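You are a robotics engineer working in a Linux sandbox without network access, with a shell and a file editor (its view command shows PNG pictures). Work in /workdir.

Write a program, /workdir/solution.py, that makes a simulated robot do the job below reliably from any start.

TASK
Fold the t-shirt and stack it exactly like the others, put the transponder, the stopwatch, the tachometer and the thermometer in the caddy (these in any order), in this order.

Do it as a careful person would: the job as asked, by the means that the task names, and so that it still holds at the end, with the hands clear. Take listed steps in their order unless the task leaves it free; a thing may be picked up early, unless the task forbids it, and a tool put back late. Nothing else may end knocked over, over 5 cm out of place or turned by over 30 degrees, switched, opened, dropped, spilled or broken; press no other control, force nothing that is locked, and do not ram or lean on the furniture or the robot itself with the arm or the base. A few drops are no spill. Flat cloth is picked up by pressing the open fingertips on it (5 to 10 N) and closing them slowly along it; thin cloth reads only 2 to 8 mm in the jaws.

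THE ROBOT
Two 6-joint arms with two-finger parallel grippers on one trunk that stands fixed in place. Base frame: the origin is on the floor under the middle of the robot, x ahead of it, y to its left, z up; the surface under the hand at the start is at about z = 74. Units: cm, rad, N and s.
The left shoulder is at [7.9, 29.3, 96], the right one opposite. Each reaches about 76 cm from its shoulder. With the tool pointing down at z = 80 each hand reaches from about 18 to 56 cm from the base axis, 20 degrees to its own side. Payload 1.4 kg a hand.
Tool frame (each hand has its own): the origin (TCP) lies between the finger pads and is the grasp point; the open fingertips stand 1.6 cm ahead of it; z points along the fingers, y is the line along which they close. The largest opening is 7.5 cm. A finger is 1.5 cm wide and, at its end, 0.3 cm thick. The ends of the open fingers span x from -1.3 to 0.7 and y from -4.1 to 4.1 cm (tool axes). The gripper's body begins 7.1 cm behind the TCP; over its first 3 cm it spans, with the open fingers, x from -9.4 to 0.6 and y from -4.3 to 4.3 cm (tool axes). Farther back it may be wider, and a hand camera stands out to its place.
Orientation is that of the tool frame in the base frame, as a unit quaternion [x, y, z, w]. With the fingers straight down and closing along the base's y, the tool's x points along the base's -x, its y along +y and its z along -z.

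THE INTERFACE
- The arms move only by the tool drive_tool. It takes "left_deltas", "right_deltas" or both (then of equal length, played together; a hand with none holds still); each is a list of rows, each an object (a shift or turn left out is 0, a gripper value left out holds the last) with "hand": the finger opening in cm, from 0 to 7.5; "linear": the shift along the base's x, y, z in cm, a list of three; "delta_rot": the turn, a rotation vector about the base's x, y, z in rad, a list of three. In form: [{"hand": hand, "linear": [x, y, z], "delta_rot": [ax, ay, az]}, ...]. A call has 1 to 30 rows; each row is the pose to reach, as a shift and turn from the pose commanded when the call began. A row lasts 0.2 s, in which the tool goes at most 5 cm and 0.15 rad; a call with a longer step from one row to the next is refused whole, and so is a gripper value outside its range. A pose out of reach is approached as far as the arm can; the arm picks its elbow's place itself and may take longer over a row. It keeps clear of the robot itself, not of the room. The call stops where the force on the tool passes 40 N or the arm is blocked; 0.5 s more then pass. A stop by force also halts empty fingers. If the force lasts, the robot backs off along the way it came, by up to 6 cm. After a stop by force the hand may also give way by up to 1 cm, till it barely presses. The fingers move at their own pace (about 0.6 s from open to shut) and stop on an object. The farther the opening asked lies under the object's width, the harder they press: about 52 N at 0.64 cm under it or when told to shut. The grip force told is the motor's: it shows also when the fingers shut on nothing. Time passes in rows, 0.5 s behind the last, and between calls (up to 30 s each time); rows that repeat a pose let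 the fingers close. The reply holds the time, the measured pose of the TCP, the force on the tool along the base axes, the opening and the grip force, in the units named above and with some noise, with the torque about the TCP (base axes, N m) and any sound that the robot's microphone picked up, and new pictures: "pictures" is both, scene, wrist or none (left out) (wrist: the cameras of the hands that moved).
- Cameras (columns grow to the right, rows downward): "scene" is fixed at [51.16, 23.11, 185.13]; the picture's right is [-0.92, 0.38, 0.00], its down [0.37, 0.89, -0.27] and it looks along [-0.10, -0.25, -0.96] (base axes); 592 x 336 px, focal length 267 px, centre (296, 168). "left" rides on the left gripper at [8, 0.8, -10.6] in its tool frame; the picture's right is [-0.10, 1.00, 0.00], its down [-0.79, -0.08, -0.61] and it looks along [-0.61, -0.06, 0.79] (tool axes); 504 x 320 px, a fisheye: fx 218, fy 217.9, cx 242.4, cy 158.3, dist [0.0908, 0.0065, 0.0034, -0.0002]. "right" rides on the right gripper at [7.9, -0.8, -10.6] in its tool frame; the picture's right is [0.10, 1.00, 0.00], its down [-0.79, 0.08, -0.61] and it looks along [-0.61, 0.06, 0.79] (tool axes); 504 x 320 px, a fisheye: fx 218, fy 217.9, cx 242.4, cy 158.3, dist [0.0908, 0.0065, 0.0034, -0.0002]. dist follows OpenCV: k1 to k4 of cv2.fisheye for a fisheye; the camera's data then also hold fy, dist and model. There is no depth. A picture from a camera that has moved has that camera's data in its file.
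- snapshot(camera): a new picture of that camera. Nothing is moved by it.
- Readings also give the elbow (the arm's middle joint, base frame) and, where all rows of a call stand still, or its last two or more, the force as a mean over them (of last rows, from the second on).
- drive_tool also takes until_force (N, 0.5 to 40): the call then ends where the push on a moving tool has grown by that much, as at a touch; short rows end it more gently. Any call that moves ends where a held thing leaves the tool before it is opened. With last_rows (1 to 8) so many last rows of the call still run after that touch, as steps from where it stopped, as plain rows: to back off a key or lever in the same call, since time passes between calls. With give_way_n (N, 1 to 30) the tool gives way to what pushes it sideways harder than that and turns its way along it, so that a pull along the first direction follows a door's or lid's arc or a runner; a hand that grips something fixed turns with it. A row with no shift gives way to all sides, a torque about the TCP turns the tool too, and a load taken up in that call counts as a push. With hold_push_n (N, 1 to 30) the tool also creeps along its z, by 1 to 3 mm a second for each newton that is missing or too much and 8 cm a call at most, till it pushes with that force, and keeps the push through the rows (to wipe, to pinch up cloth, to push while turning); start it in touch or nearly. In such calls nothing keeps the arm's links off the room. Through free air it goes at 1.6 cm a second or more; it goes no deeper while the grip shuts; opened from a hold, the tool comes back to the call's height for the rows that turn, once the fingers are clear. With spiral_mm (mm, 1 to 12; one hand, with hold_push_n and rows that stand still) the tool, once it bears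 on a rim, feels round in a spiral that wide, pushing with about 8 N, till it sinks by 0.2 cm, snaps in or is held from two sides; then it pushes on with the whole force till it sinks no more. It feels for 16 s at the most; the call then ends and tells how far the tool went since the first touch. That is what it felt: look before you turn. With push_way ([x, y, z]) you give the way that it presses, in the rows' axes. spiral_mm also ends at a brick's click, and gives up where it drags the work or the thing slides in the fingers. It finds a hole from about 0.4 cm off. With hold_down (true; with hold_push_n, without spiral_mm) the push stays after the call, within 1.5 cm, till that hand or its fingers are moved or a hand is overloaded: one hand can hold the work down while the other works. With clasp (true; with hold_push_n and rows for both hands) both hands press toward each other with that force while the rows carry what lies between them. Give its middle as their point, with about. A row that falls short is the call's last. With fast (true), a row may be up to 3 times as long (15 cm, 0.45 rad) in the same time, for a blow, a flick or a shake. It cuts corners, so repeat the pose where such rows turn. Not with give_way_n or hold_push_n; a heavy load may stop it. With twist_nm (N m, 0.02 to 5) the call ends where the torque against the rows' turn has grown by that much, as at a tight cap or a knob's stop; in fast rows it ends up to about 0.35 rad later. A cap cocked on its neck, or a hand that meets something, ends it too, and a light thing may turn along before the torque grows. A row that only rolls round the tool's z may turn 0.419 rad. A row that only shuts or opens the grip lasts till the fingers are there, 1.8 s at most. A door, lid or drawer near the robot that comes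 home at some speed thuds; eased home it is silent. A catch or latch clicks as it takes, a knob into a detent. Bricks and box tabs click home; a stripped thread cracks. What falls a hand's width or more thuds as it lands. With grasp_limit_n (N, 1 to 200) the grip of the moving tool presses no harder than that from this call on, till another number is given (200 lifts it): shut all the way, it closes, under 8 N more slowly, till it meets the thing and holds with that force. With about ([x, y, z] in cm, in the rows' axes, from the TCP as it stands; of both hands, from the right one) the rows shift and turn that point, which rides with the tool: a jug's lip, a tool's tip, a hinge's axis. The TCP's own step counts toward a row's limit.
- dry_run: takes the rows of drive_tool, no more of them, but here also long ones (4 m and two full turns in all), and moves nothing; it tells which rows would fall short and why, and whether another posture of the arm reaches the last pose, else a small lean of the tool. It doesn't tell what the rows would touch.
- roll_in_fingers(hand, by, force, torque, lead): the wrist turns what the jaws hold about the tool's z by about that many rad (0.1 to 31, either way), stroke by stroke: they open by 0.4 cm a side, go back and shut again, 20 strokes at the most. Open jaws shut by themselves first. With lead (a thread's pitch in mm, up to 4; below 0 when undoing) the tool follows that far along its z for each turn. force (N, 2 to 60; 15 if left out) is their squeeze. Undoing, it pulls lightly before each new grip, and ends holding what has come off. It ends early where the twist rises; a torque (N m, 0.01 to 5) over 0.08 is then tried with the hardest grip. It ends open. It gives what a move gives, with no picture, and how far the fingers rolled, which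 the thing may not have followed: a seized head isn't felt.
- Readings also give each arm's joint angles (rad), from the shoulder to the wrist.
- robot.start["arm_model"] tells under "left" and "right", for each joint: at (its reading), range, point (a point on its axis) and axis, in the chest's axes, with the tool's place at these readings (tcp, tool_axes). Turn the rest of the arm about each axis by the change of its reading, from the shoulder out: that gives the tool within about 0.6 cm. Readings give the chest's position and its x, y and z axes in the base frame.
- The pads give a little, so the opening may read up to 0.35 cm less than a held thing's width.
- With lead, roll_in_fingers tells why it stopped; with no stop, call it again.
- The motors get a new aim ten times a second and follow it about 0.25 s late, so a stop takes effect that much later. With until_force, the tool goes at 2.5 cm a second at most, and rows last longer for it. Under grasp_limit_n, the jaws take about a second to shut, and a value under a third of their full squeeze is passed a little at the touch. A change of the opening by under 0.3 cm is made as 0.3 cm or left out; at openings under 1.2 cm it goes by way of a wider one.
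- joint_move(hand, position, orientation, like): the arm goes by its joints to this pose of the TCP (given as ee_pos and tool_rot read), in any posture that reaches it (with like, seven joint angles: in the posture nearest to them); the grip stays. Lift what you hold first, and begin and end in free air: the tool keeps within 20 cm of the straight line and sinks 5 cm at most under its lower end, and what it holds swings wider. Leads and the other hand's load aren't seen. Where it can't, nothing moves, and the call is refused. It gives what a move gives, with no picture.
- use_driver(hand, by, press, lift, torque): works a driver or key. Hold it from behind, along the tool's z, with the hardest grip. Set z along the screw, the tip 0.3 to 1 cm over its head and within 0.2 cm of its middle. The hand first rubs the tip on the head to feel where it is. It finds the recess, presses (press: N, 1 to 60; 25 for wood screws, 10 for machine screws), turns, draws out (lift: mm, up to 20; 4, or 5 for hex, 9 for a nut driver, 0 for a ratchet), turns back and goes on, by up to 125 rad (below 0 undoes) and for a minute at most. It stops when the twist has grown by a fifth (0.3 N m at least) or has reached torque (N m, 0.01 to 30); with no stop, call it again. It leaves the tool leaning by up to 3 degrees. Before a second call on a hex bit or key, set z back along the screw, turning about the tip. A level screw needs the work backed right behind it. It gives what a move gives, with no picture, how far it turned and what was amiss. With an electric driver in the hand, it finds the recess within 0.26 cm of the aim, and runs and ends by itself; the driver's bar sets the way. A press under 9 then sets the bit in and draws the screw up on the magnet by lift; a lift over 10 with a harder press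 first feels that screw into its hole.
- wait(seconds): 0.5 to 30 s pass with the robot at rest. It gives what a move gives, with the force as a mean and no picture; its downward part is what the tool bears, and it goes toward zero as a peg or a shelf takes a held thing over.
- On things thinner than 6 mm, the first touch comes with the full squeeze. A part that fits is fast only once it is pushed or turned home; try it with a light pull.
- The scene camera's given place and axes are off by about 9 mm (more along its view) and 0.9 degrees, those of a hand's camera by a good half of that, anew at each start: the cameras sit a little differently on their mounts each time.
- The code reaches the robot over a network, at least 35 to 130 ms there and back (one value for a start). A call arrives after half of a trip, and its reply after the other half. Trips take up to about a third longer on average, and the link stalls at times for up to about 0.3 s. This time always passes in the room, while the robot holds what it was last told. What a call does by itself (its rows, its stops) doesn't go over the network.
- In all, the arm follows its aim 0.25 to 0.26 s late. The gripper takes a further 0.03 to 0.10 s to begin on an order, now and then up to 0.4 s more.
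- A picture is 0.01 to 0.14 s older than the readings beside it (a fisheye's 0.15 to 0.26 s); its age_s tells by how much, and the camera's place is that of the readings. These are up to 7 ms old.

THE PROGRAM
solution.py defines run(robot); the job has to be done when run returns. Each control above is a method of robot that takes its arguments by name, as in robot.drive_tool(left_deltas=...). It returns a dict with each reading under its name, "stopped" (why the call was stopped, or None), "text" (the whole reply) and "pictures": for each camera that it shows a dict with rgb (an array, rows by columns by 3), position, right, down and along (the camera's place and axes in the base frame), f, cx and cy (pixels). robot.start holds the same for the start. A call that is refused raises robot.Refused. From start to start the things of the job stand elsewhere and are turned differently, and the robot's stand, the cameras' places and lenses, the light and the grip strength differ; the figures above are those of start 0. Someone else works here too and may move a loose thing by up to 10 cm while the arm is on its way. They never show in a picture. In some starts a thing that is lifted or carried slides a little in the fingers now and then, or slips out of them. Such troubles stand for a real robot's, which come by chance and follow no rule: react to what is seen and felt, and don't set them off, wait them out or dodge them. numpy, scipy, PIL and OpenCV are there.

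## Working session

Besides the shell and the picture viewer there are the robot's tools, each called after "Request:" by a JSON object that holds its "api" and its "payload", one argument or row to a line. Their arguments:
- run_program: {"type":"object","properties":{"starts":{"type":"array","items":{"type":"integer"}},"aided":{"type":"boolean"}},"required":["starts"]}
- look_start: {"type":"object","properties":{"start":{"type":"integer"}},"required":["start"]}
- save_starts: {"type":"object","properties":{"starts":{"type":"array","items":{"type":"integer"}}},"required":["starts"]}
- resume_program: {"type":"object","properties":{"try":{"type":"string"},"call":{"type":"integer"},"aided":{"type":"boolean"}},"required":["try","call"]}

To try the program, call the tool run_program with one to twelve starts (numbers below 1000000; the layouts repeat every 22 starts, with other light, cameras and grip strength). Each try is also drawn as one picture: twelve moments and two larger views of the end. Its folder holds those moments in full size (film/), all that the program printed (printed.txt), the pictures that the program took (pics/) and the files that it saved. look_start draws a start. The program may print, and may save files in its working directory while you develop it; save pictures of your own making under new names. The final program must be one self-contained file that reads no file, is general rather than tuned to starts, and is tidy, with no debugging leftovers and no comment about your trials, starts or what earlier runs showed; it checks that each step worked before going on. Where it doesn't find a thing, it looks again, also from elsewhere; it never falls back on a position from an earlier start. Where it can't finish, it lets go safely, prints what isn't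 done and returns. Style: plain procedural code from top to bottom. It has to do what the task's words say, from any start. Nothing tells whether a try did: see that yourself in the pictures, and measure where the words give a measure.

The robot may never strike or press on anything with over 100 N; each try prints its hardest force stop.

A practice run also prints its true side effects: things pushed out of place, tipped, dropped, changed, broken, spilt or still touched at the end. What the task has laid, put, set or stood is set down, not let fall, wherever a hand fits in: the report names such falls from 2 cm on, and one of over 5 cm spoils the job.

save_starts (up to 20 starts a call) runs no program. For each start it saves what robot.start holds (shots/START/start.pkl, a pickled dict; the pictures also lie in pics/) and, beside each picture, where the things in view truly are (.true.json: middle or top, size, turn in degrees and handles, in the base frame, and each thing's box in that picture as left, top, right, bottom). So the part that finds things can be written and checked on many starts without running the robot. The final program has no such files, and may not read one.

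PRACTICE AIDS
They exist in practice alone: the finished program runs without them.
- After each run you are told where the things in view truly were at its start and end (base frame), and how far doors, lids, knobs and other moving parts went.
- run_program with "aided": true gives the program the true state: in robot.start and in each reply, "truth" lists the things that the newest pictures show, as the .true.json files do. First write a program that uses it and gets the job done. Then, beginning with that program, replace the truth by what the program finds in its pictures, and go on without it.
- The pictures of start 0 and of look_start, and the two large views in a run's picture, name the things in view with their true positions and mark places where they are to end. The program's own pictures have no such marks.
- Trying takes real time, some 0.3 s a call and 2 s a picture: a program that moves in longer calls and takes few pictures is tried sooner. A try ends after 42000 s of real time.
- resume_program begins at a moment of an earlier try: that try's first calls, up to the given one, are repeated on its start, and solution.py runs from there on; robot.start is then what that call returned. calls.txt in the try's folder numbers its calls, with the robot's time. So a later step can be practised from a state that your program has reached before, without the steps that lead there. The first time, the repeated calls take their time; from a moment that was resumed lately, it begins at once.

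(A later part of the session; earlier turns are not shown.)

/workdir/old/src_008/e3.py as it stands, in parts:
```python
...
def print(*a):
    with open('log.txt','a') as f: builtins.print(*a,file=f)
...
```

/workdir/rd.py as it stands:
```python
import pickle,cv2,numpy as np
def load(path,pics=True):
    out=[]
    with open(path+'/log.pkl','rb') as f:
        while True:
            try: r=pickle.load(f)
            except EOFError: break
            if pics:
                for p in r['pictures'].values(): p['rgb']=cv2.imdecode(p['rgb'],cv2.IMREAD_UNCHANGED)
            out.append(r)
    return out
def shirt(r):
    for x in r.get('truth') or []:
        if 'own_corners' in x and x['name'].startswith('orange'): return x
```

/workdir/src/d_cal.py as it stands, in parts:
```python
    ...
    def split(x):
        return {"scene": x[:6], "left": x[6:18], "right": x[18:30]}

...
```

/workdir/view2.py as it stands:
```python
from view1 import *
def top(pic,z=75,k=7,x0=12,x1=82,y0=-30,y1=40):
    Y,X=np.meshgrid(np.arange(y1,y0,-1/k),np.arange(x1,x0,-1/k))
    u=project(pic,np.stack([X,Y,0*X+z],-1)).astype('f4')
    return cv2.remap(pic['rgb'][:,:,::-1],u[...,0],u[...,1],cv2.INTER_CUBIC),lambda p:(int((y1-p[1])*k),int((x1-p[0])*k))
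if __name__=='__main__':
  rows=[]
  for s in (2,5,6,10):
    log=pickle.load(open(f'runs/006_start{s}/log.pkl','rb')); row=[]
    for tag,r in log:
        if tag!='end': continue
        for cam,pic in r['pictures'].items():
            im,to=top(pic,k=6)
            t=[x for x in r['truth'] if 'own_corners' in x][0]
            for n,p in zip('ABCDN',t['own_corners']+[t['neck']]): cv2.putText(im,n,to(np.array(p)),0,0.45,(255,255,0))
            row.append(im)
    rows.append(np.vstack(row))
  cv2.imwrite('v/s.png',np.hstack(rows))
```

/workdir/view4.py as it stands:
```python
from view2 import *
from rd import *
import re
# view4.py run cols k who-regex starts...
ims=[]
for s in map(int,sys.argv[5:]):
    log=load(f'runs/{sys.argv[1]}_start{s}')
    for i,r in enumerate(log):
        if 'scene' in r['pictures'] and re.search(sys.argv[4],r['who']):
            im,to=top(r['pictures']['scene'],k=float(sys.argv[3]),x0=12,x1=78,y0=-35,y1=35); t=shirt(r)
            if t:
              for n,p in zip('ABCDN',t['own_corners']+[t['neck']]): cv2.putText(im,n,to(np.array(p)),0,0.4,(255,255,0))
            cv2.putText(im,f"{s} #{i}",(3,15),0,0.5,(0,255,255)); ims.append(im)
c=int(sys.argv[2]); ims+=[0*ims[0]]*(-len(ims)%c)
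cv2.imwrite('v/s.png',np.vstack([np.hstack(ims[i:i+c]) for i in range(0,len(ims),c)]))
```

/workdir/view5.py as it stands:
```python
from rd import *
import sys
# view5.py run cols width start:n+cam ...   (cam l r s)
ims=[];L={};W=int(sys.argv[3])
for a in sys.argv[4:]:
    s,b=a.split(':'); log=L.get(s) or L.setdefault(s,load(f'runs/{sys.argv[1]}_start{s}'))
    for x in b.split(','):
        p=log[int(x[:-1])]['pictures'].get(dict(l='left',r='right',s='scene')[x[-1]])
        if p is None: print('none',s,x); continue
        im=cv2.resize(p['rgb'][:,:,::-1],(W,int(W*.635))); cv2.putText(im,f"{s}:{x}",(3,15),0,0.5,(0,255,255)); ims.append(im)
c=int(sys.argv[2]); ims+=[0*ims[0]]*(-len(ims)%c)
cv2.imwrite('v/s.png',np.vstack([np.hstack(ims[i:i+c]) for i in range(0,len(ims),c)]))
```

```bash
cd /workdir; cp -r src old/src_010; cat > summ.py <<'EOF'
import sys,re
# compact flow of a run's log
run=sys.argv[1]
for s in sys.argv[2:]:
    out=[]
    for l in open(f'runs/{run}_start{s}/log.txt'):
        l=l.strip()
        if l.startswith('#'):
            n=l.split()[0]; who=l.split()[3]
            if '!!' in l: out.append(f"{n}!{who.split('/')[-2:]}:"+re.sub(r"; the commanded.*|\(the readings.*|out of reach, approached as far as the arm can|\(1 is at the shoulder\)|[\[\]']","",l.split('!!')[1]))
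            last=n; t=l.split()[1:3]
        elif l.startswith('LOOK'): out.append(f"| {last} o{l.split()[-1]}")
        elif l.startswith('MATCH'): w=l.split(); out.append(f"ag{w[5]} A{float(w[7]):.0f}{'U' if w[-1]=='True' else ''}")
        elif l.startswith('LENGTH'): out.append('L'+l.split()[1])
        elif l.startswith('SIDE'): out.append('SIDE')
        elif l.startswith('FLAT'): w=re.findall(r'[\d.]+',l); out.append('flat'+','.join(f'{float(x):.0f}' for x in w))
        elif l.startswith(('FOLD','STACK')): out.append(l.split()[0])
    print(s,':',' '.join(out),t)
EOF
python3 summ.py 010 0 1 2 3 4 5 6 7 8 9 10 11 | cut -c1-1100
```

```text
0 : | #16 o0.16 ag0.14 A262 L41.2 L45.6 | #33 o0.64 ag0.36 A1092U SIDE | #40 o0.69 ag0.4 A1190 flat209,395,0,100 SIDE | #46 o0.75 ag0.36 A1287 flat149,284,0,50 SIDE | #52 o0.84 ag0.44 A1457 flat32,114,1,13 SIDE | #58 o0.94 ag0.85 A1634 flat0,1,0,6 FOLD | #63 o0.71 FOLD | #68 o0.5 FOLD | #73 o0.27 STACK #75!['stack_packet', 'glide']: left hand : row 5 (row 5: the arm would meet the other arm; short by 1.0 cm and 0.035 rad) ['t=None', 'real=4977']
1 : | #16 o0.17 ag0.15 A261 L45.1 L52.4 | #33 o0.6 ag0.5 A1047 flat337,408,0,280 SIDE #34!['lay_by_side', 'pinch']: stopped in row 26 (left hand): the force on the tool passed its limit at 114 N  | #37 o0.59 ag0.48 A1033 flat369,452,0,245 SIDE | #43 o0.93 ag0.71 A1638 flat1,14,3,8 FOLD | #48 o0.68 FOLD #49!['fold_over', 'pinch']: "right hand : row 21 (row 21: the arm would meet the robots body; short by 1.3 cm and 0.0 rad)" | #52 o0.68 FOLD | #57 o0.49 FOLD | #62 o0.27 STACK ['t=None', 'real=4774']
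2 : | #16 o0.17 ag0.16 A273 L42.7 L54 | #34 o0.62 ag0.49 A1078U SIDE | #40 o0.79 ag0.38 A1398 flat71,211,5,26 SIDE | #46 o0.8 ag0.38 A1408 flat116,215,11,28 SIDE | #52 o0.82 ag0.46 A1442 flat51,128,0,5 SIDE | #58 o0.75 ag0.43 A1332 flat101,259,0,10 SIDE | #64 o0.68 ag0.33 A1189 flat194,376,0,39 SIDE ['t=None', 'real=4734']
3 : | #16 o0.16 ag0.15 A275 L40.2 L54 | #34 o0.5 ag0.41 A882 flat498,522,1,430 SIDE #37!['lay_by_side', 'glide']: stopped in row 13 (right hand): the arm was blocked #39!['put_down', 'let_go']: right hand : row 4 (row 4: joint 4 at its end ; short by 2.4 cm and 0.035 rad) #40!['spread_shirt', 'look_at_shirt']: right hand : row 10 (row 10: joint 4 at its end ; short by 2.0 cm and 0.035 rad) | #41 o0.57 ag0.26 A1004U L54 | #51 o0.52 ag0.29 A875 L54 | #61 o0.58 ag0.35 A1024U SIDE ['t=None', 'real=4518']
4 : | #16 o0.16 ag0.15 A257 L47.2 | #27 o0.49 ag0.21 A839 L49.2 | #38 o0.18 ag0.16 A286 L46.8 | #48 o0.51 ag0.31 A882 flat531,595,19,276 SIDE | #54 o0.79 ag0.54 A1395 flat69,179,0,76 SIDE | #61 o0.64 ag0.28 A1110 L53.3 ['t=None', 'real=4748']
5 : | #16 o0.17 ag0.16 A288 L45.7 | #26 o0.69 ag0.55 A1218 flat285,395,0,63 SIDE #28!['lay_by_side', 'glide']: left hand : row 8 (row 8: the arm would meet the other arm; short by 1.0 cm and 0.07 rad), right hand : row 8 (row 8: the arm would meet the other arm; short by 2.8 cm and 0.14 rad) | #32 o0.35 ag0.22 A616 L54 | #42 o0.48 ag0.25 A863 L54 | #52 o0.38 ag0.24 A655 L50.9 | #62 o0.6 ag0.47 A1070U SIDE | #68 o0.67 ag0.39 A1201 flat237,371,0,62 SIDE ['t=None', 'real=4687']
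6 : | #16 o0.16 ag0.15 A267 L40.4 L53.7 | #34 o0.49 ag0.25 A852 L51.1 | #44 o0.62 ag0.43 A1088U SIDE | #51 o0.69 ag0.36 A1245 flat207,371,31,229 SIDE #55!['lay_by_side', 'glide']: stopped in row 10 (left hand): the arm was blocked #57!['put_down', 'let_go']: left hand : row 4 (row 4: joint 4 at its end ; short by 1.1 cm and 0.0 rad) | #59 o0.51 ag0.26 A890 L46.8 ['t=None', 'real=4596']
7 : | #16 o0.16 ag0.15 A265 L39.7 L46.8 | #33 o0.57 ag0.43 A989U SIDE | #39 o0.84 ag0.55 A1483 flat19,90,0,46 SIDE | #45 o0.81 ag0.47 A1439 flat36,136,0,48 SIDE | #51 o0.81 ag0.41 A1432 flat35,150,6,34 SIDE | #57 o0.89 ag0.73 A1597 flat0,31,0,21 FOLD | #62 o0.67 FOLD | #67 o0.5 FOLD | #72 o0.27 STACK #74!['stack_packet', 'glide']: left hand : row 4 (row 4: the arm would meet the other arm; short by 0.9 cm and 0.017 rad), right hand : row 4 (row 4: the arm would meet the other arm; short by 1.7 cm and 0.017 rad) ['t=None', 'real=4953']
8 : | #16 o0.17 ag0.15 A268 L54 | #26 o0.51 ag0.35 A888 flat327,430,17,628 SIDE #27!['lay_by_side', 'pinch']: left hand : row 14 (row 14: the arm would meet the other arm; short by 1.1 cm and 0.035 rad), right hand : row 14 (row 14: the arm would meet the other arm; short by 2.1 cm and 0.07 rad) | #30 o0.51 ag0.35 A889 flat326,430,17,628 SIDE #31!['lay_by_side', 'pinch']: left hand : row 14 (row 14: the arm would meet the other arm; short by 1.5 cm and 0.035 rad), right hand : row 14 (row 14: the arm would meet the other arm; short by 2.4 cm and 0.07 rad) | #34 o0.51 ag0.35 A888 flat326,428,15,627 SIDE #35!['lay_by_side', 'pinch']: right hand : row 14 (row 14: the arm would meet the other arm; short by 1.3 cm and 0.035 rad), stopped in row 15 (left hand): the arm was blocked (arm near the other arm) | #38 o0.51 ag0.35 A888 flat326,430,15,628 SIDE #39!['lay_by_side',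 'pinch']: left hand : row 14 (row 14: the arm would meet the other arm; short by 0.8 cm and 0.017 rad), right hand : row 14 (row 14: the arm would meet the other arm; short by 2.2 cm and 0.07 rad) | #42 o0.51 ag0.34 A888 
9 : | #16 o0.17 ag0.16 A279 L52.3 | #27 o0.54 ag0.4 A929 flat380,476,23,420 SIDE | #33 o0.64 ag0.41 A1115U SIDE #35!['lay_by_side', 'pinch']: stopped in row 9 (right hand): the force on the tool passed its limit at 44 N  | #38 o0.63 ag0.43 A1110U SIDE | #45 o0.82 ag0.53 A1457 flat45,118,0,10 SIDE | #51 o0.92 ag0.78 A1664 flat0,26,0,3 FOLD | #56 o0.9 FOLD | #61 o0.84 FOLD | #66 o0.64 FOLD | #71 o0.36 STACK ['t=None', 'real=4945']
10 : | #16 o0.17 ag0.15 A255 L52.6 | #26 o0.56 ag0.42 A991U SIDE | #32 o0.74 ag0.42 A1350 flat150,246,3,72 SIDE | #38 o0.88 ag0.71 A1579 flat24,38,0,50 SIDE | #44 o0.91 ag0.78 A1631 flat2,10,0,48 FOLD | #49 o0.66 FOLD | #54 o0.48 FOLD | #59 o0.25 STACK #60!['stack_packet', 'pinch']: the left upper arm leant on something, up to 35 N, stopped in row 20 (right hand): the force on the tool passed its limit at 69 N  ['t=None', 'real=4058']
11 : | #16 o0.17 ag0.16 A267 L44.0 L54 | #33 o0.52 ag0.43 A929 flat336,439,0,428 SIDE | #39 o0.73 ag0.53 A1324 flat225,277,0,83 SIDE | #45 o0.85 ag0.58 A1539 flat50,88,0,32 SIDE | #51 o0.89 ag0.73 A1624 flat0,20,0,5 FOLD | #56 o0.71 FOLD | #61 o0.54 FOLD | #66 o0.27 STACK ['t=None', 'real=5091']
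```

```bash
cd /workdir && python3 view4.py 010 9 3 look_at_shirt 0 1 2 3 4 5
```

```text
(no output)
```

View /workdir/v/s.png

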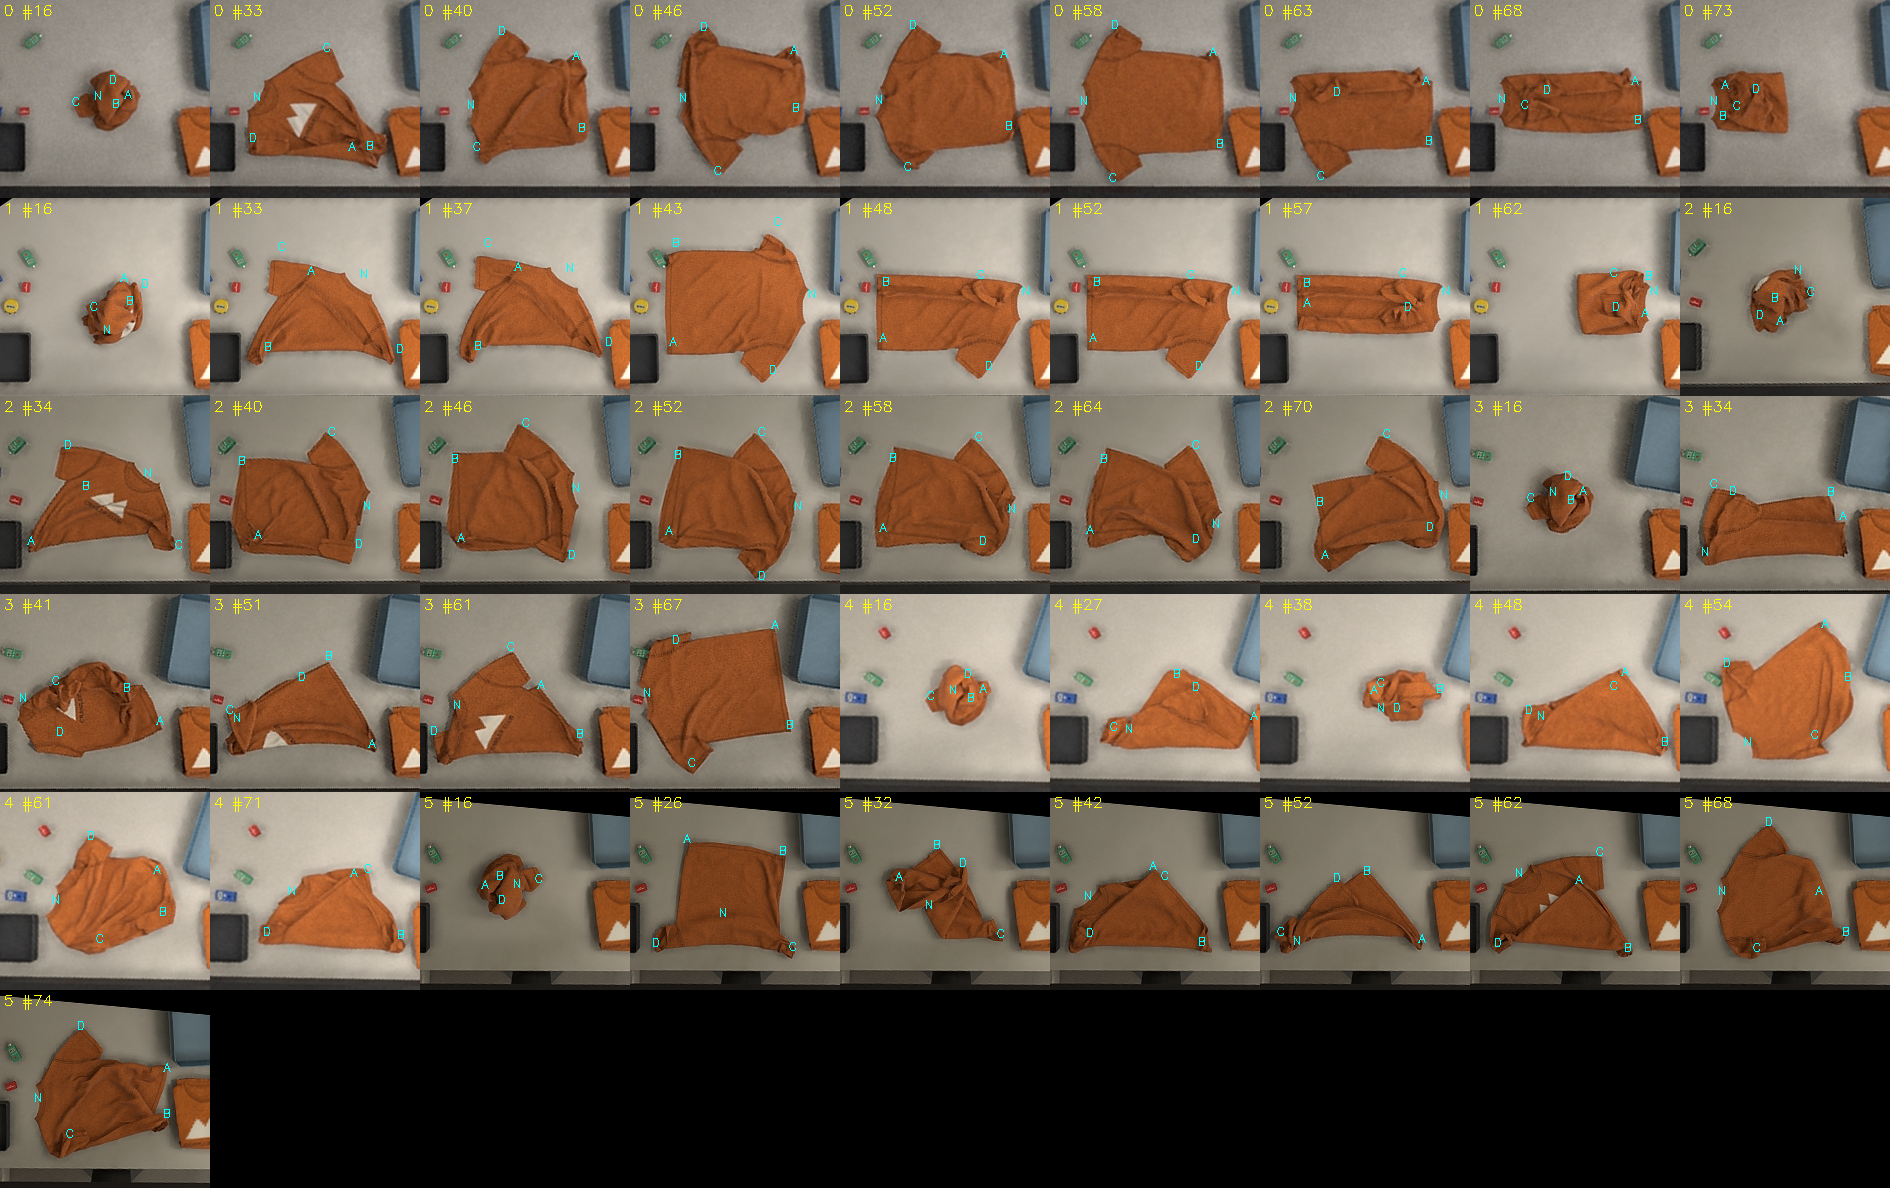

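```bash
cd /workdir && python3 view4.py 010 9 3 look_at_shirt 6 7 9 10 11
```

```text
(no output)
```

View /workdir/v/s.png

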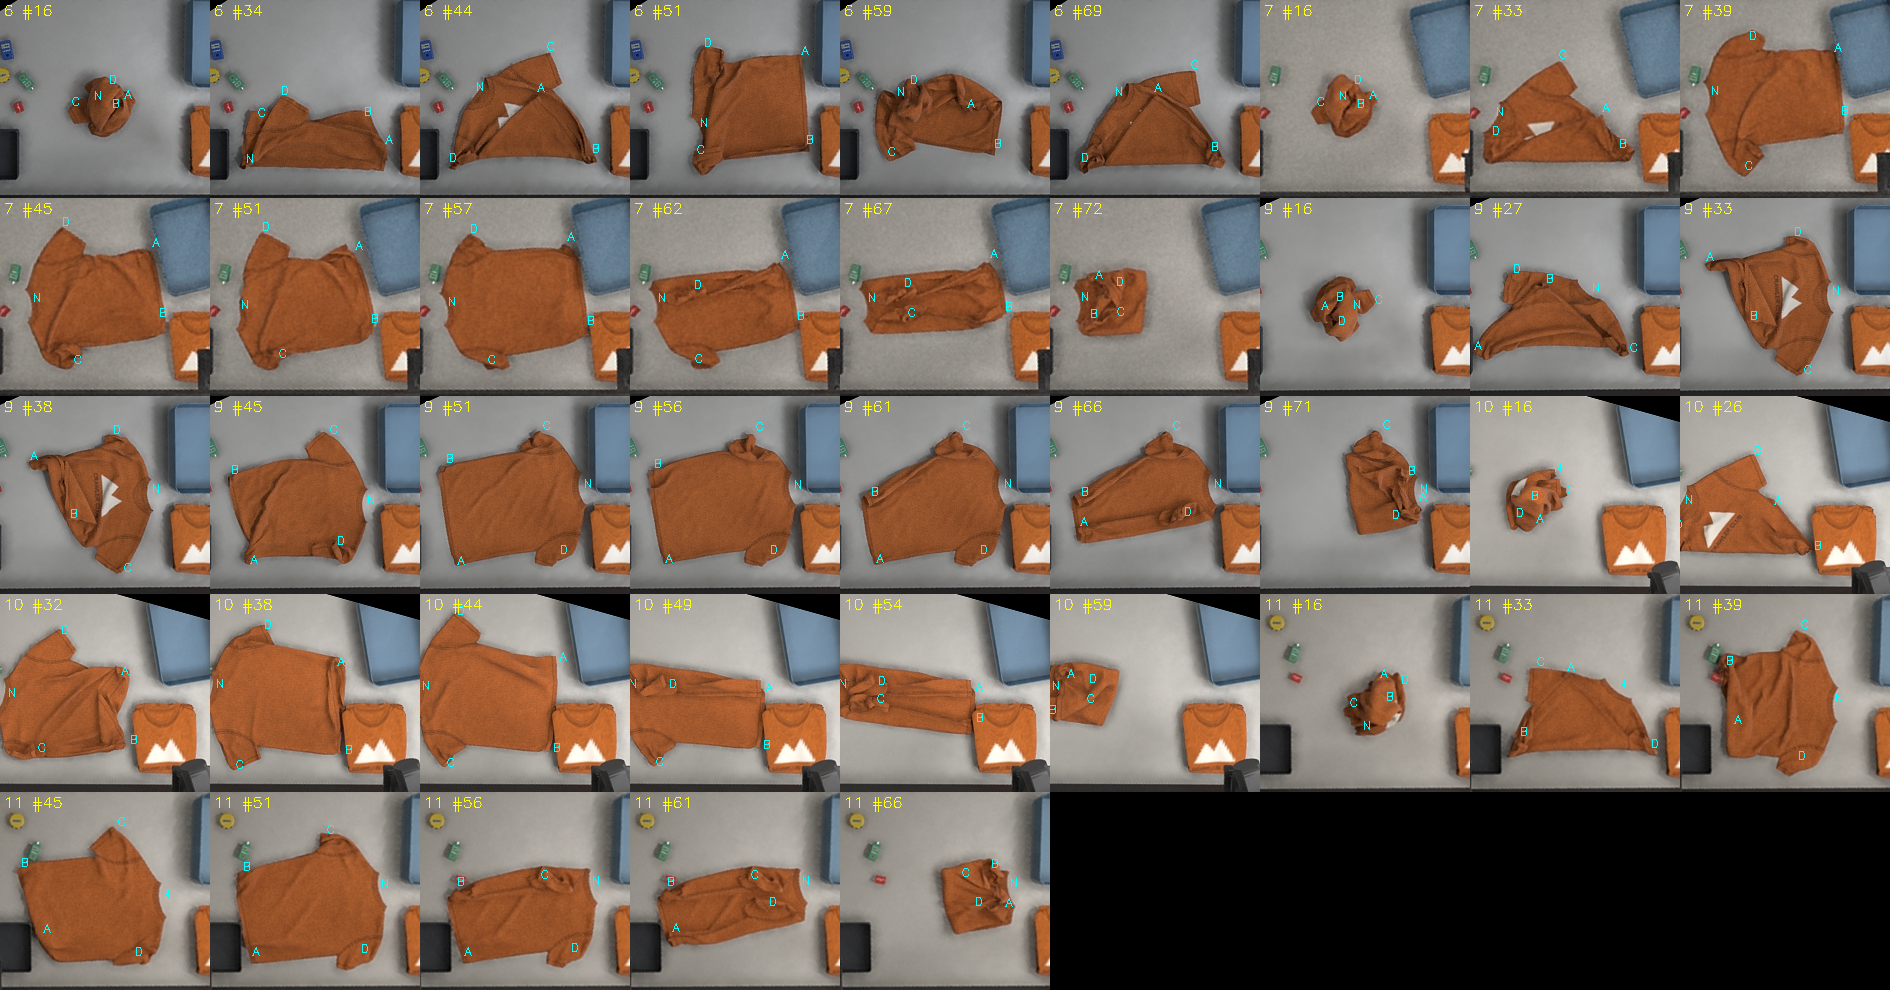

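```bash
cd /workdir && for s in 0 1 7 10 11; do echo "-- $s"; sed -n '/^STACK/,/^END/p' runs/010_start$s/log.txt | grep -v 'None\|^END' | sed 's/array//g; s/real=[0-9]* //' | cut -c1-230; done; python3 view5.py 010 4 470 1:65l,65r,67s,68l,69r,72s,74r 11:69l,69r,71s,72l,73r,76s,78r 2>&1
```

```text
-- 0
STACK length 24.7 width [-11.1   8.1] cost 0.5
PINCH {'right': (([35.2, 21.4]), -1.59, [0.7, 0.31, -0.65], 0.4), 'left': (([51.2, 21.2]), -1.59, [0.02, -0.0, -1.0], -0.02)}
#74 t=211.4 stack_packet/pinch L[51.9 22.  76.1] F[-3  3  6] g0.43/16 R[34.9 23.2 76.4] F[1 2 3] g0.28/52 
#75 t=214.0 stack_packet/glide L[51.2 17.  85.8] F[ 6 -2 -1] g0.43/15 R[34.3 15.8 86.5] F[4 5 0] g0.28/52  !! ['left hand out of reach, approached as far as the arm can: row 5 (row 5: the arm would meet the other arm; short by 1.0
#76 t=217.4 stack_packet/put_down/glide L[46.3 11.7 81.6] F[-5 -2  0] g0.43/14 R[45.9 -5.7 80.8] F[-1  2  1] g0.28/52 
#77 t=219.1 stack_packet/put_down/let_go L[46.2 12.9 94.1] F[-8  3 -3] g5.02/0 R[46.  -6.9 93.3] F[-5 -3 -3] g4.99/0 
#78 t=220.9 overview L[ 21.2  13.6 103.7] F[ 2 -1  2] g0.0/41 R[ 21.2 -14.  103. ] F[ 0 -1 -1] g0.0/40 
-- 1
STACK length 23.3 width [-9.6 10.6] cost 0.56
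PINCH {'left': (([ 37.7, -21. ]), -4.7, [0.69, -0.25, -0.68], -0.34), 'right': (([ 53.7, -20.8]), -4.7, [0.16, 0.09, -0.98], 0.49)}
#63 t=180.7 stack_packet/pinch L[ 37.3 -22.6  76.5] F[ 0 -3  2] g0.2/51 R[ 54.8 -21.5  76.1] F[ 2 -2  6] g0.36/60 
#64 t=187.7 stack_packet/glide L[ 24.4 -26.  101.8] F[-4  6 -2] g0.2/50 R[ 24.7 -43.4 102.8] F[ 2 -1  1] g0.32/60 
#65 t=189.0 stack_packet/glide L[ 22.9 -29.8 101.5] F[-1  2 -1] g0.2/50 R[ 21.1 -47.1 102.7] F[-1  1 -1] g0.32/60 
#66 t=190.0 stack_packet L[ 22.9 -29.8 101.5] F[-4  7 -2] g0.2/51 R[ 21.1 -47.1 102.7] F[ 1  1 -1] g0.32/60 
#67 t=194.5 stack_packet/glide L[ 35.9 -30.5  82. ] F[ 2 -4  0] g0.2/50 R[ 35.9 -47.9  81.8] F[-3  2  0] g0.32/60 
#71 t=196.9 stack_packet/let_go L[ 35.5 -27.8  92.9] F[-6 10 -2] g5.0/0 R[ 37.7 -48.1  93.9] F[0 1 0] g5.04/0 
#72 t=201.1 overview L[ 21.2  13.8 103.3] F[ 1 -1  2] g0.0/44 R[ 20.9 -13.9 103.1] F[-2 -2  0] g0.0/40 
-- 7
STACK length 23.8 width [-11.1   9.8] cost 0.38
PINCH {'right': (([35.6, 20. ]), -1.45, [0.65, 0.29, -0.7], 0.41), 'left': (([51.5, 21.9]), -1.45, [-0.02, -0.01, -1.0], 0.06)}
#73 t=208.4 stack_packet/pinch L[52.1 22.6 75.8] F[-3  1  4] g0.42/12 R[35.8 22.4 77.5] F[0 3 6] g0.7/12 
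#74 t=210.2 stack_packet/glide L[52.  19.6 83.6] F[-6  1 -1] g0.42/12 R[35.3 17.5 82.7] F[ 1 -1  1] g0.67/10  !! ['left hand out of reach, approached as far as the arm can: row 4 (row 4: the arm would meet the other arm; short by 
#75 t=213.5 stack_packet/put_down/glide L[46.2 14.6 81.1] F[ 1 -2  0] g0.45/13 R[45.8 -3.1 80.6] F[-8 -3  1] g0.64/9 
#76 t=219.8 stack_packet/put_down/let_go L[45.8 15.5 93. ] F[ 7 -2 -1] g5.06/0 R[46.4 -4.1 92.8] F[-4 -2 -2] g5.06/0 
#77 t=221.7 overview L[ 20.9  13.4 103.1] F[1 0 0] g0.0/40 R[ 20.6 -14.2 103.2] F[2 1 1] g0.0/44 
-- 10
STACK length 23.2 width [-9.7  9.9] cost 6.77
PINCH {'right': (([37.9, 31.7]), -1.71, [0.47, 0.69, -0.55], 0.72), 'left': (([53.8, 29.5]), -1.71, [-0.03, 0.1, -0.99], -0.6)}
#60 t=164.6 stack_packet/pinch L[57.1 31.9 79.3] F[ 3 -1  0] g6.04/0 R[37.1 34.5 78.7] F[0 1 0] g6.01/0  !! ['the left upper arm leant on something, up to 35 N', 'stopped in row 20 (right hand): the force on the tool passed its li
#61 t=166.3 stack_packet/pinch/let_go L[56.5 31.4 92.3] F[8 0 2] g5.04/0 R[35.2 32.2 89.7] F[ 1  0 -2] g5.01/0 
#62 t=169.1 overview L[ 21.3  13.8 103.1] F[ 0 -1  0] g0.0/39 R[ 20.7 -13.9 102.5] F[2 2 2] g0.0/32 
-- 11
STACK length 22.2 width [-11.2  11.1] cost 0.78
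PINCH {'left': (([ 38.1, -19.1]), -4.5, [-0.22, -0.53, -0.82], 1.1), 'right': (([ 53.7, -15.7]), -4.5, [0.04, 0.06, -1.0], 0.53)}
#67 t=186.1 stack_packet/pinch L[ 40.6 -20.   77.6] F[ 4 -2  6] g0.75/45 R[ 54.7 -16.2  76.1] F[ 3 -1  6] g0.27/59 
#68 t=192.1 stack_packet/glide L[ 21.6 -30.8 101.6] F[-5  4 -3] g0.72/42 R[ 21.4 -45.5 101.6] F[2 3 0] g0.27/59 
#69 t=193.1 stack_packet L[ 21.6 -30.8 101.5] F[-2 -3  1] g0.72/42 R[ 21.3 -45.4 101.6] F[ 1  3 -1] g0.27/59 
#70 t=198.3 stack_packet/glide L[ 35.2 -31.4  81.8] F[ 3 -7 -2] g0.66/40 R[ 35.7 -47.5  81.8] F[-2  2  0] g0.24/59 
#74 t=200.1 stack_packet/let_go L[ 37. -28.  91.] F[-3  4 -1] g5.04/0 R[ 37.8 -47.6  93.9] F[ 1 -1 -1] g4.95/0 
#75 t=204.1 overview L[ 21.1  13.7 102.9] F[-1 -1  1] g0.0/42 R[ 21.  -14.1 102.9] F[-2 -2 -2] g0.0/45 
none 1 65l
none 1 65r
none 1 67s
none 1 68l
none 1 69r
none 1 72s
none 1 74r
```

```bash
cd /workdir && python3 view5.py 010 4 470 1:66l,66r,68s,69l,70r,75r 11:69l,69r,71s,72l,73r,78r 2>&1
```

```text
(no output)
```

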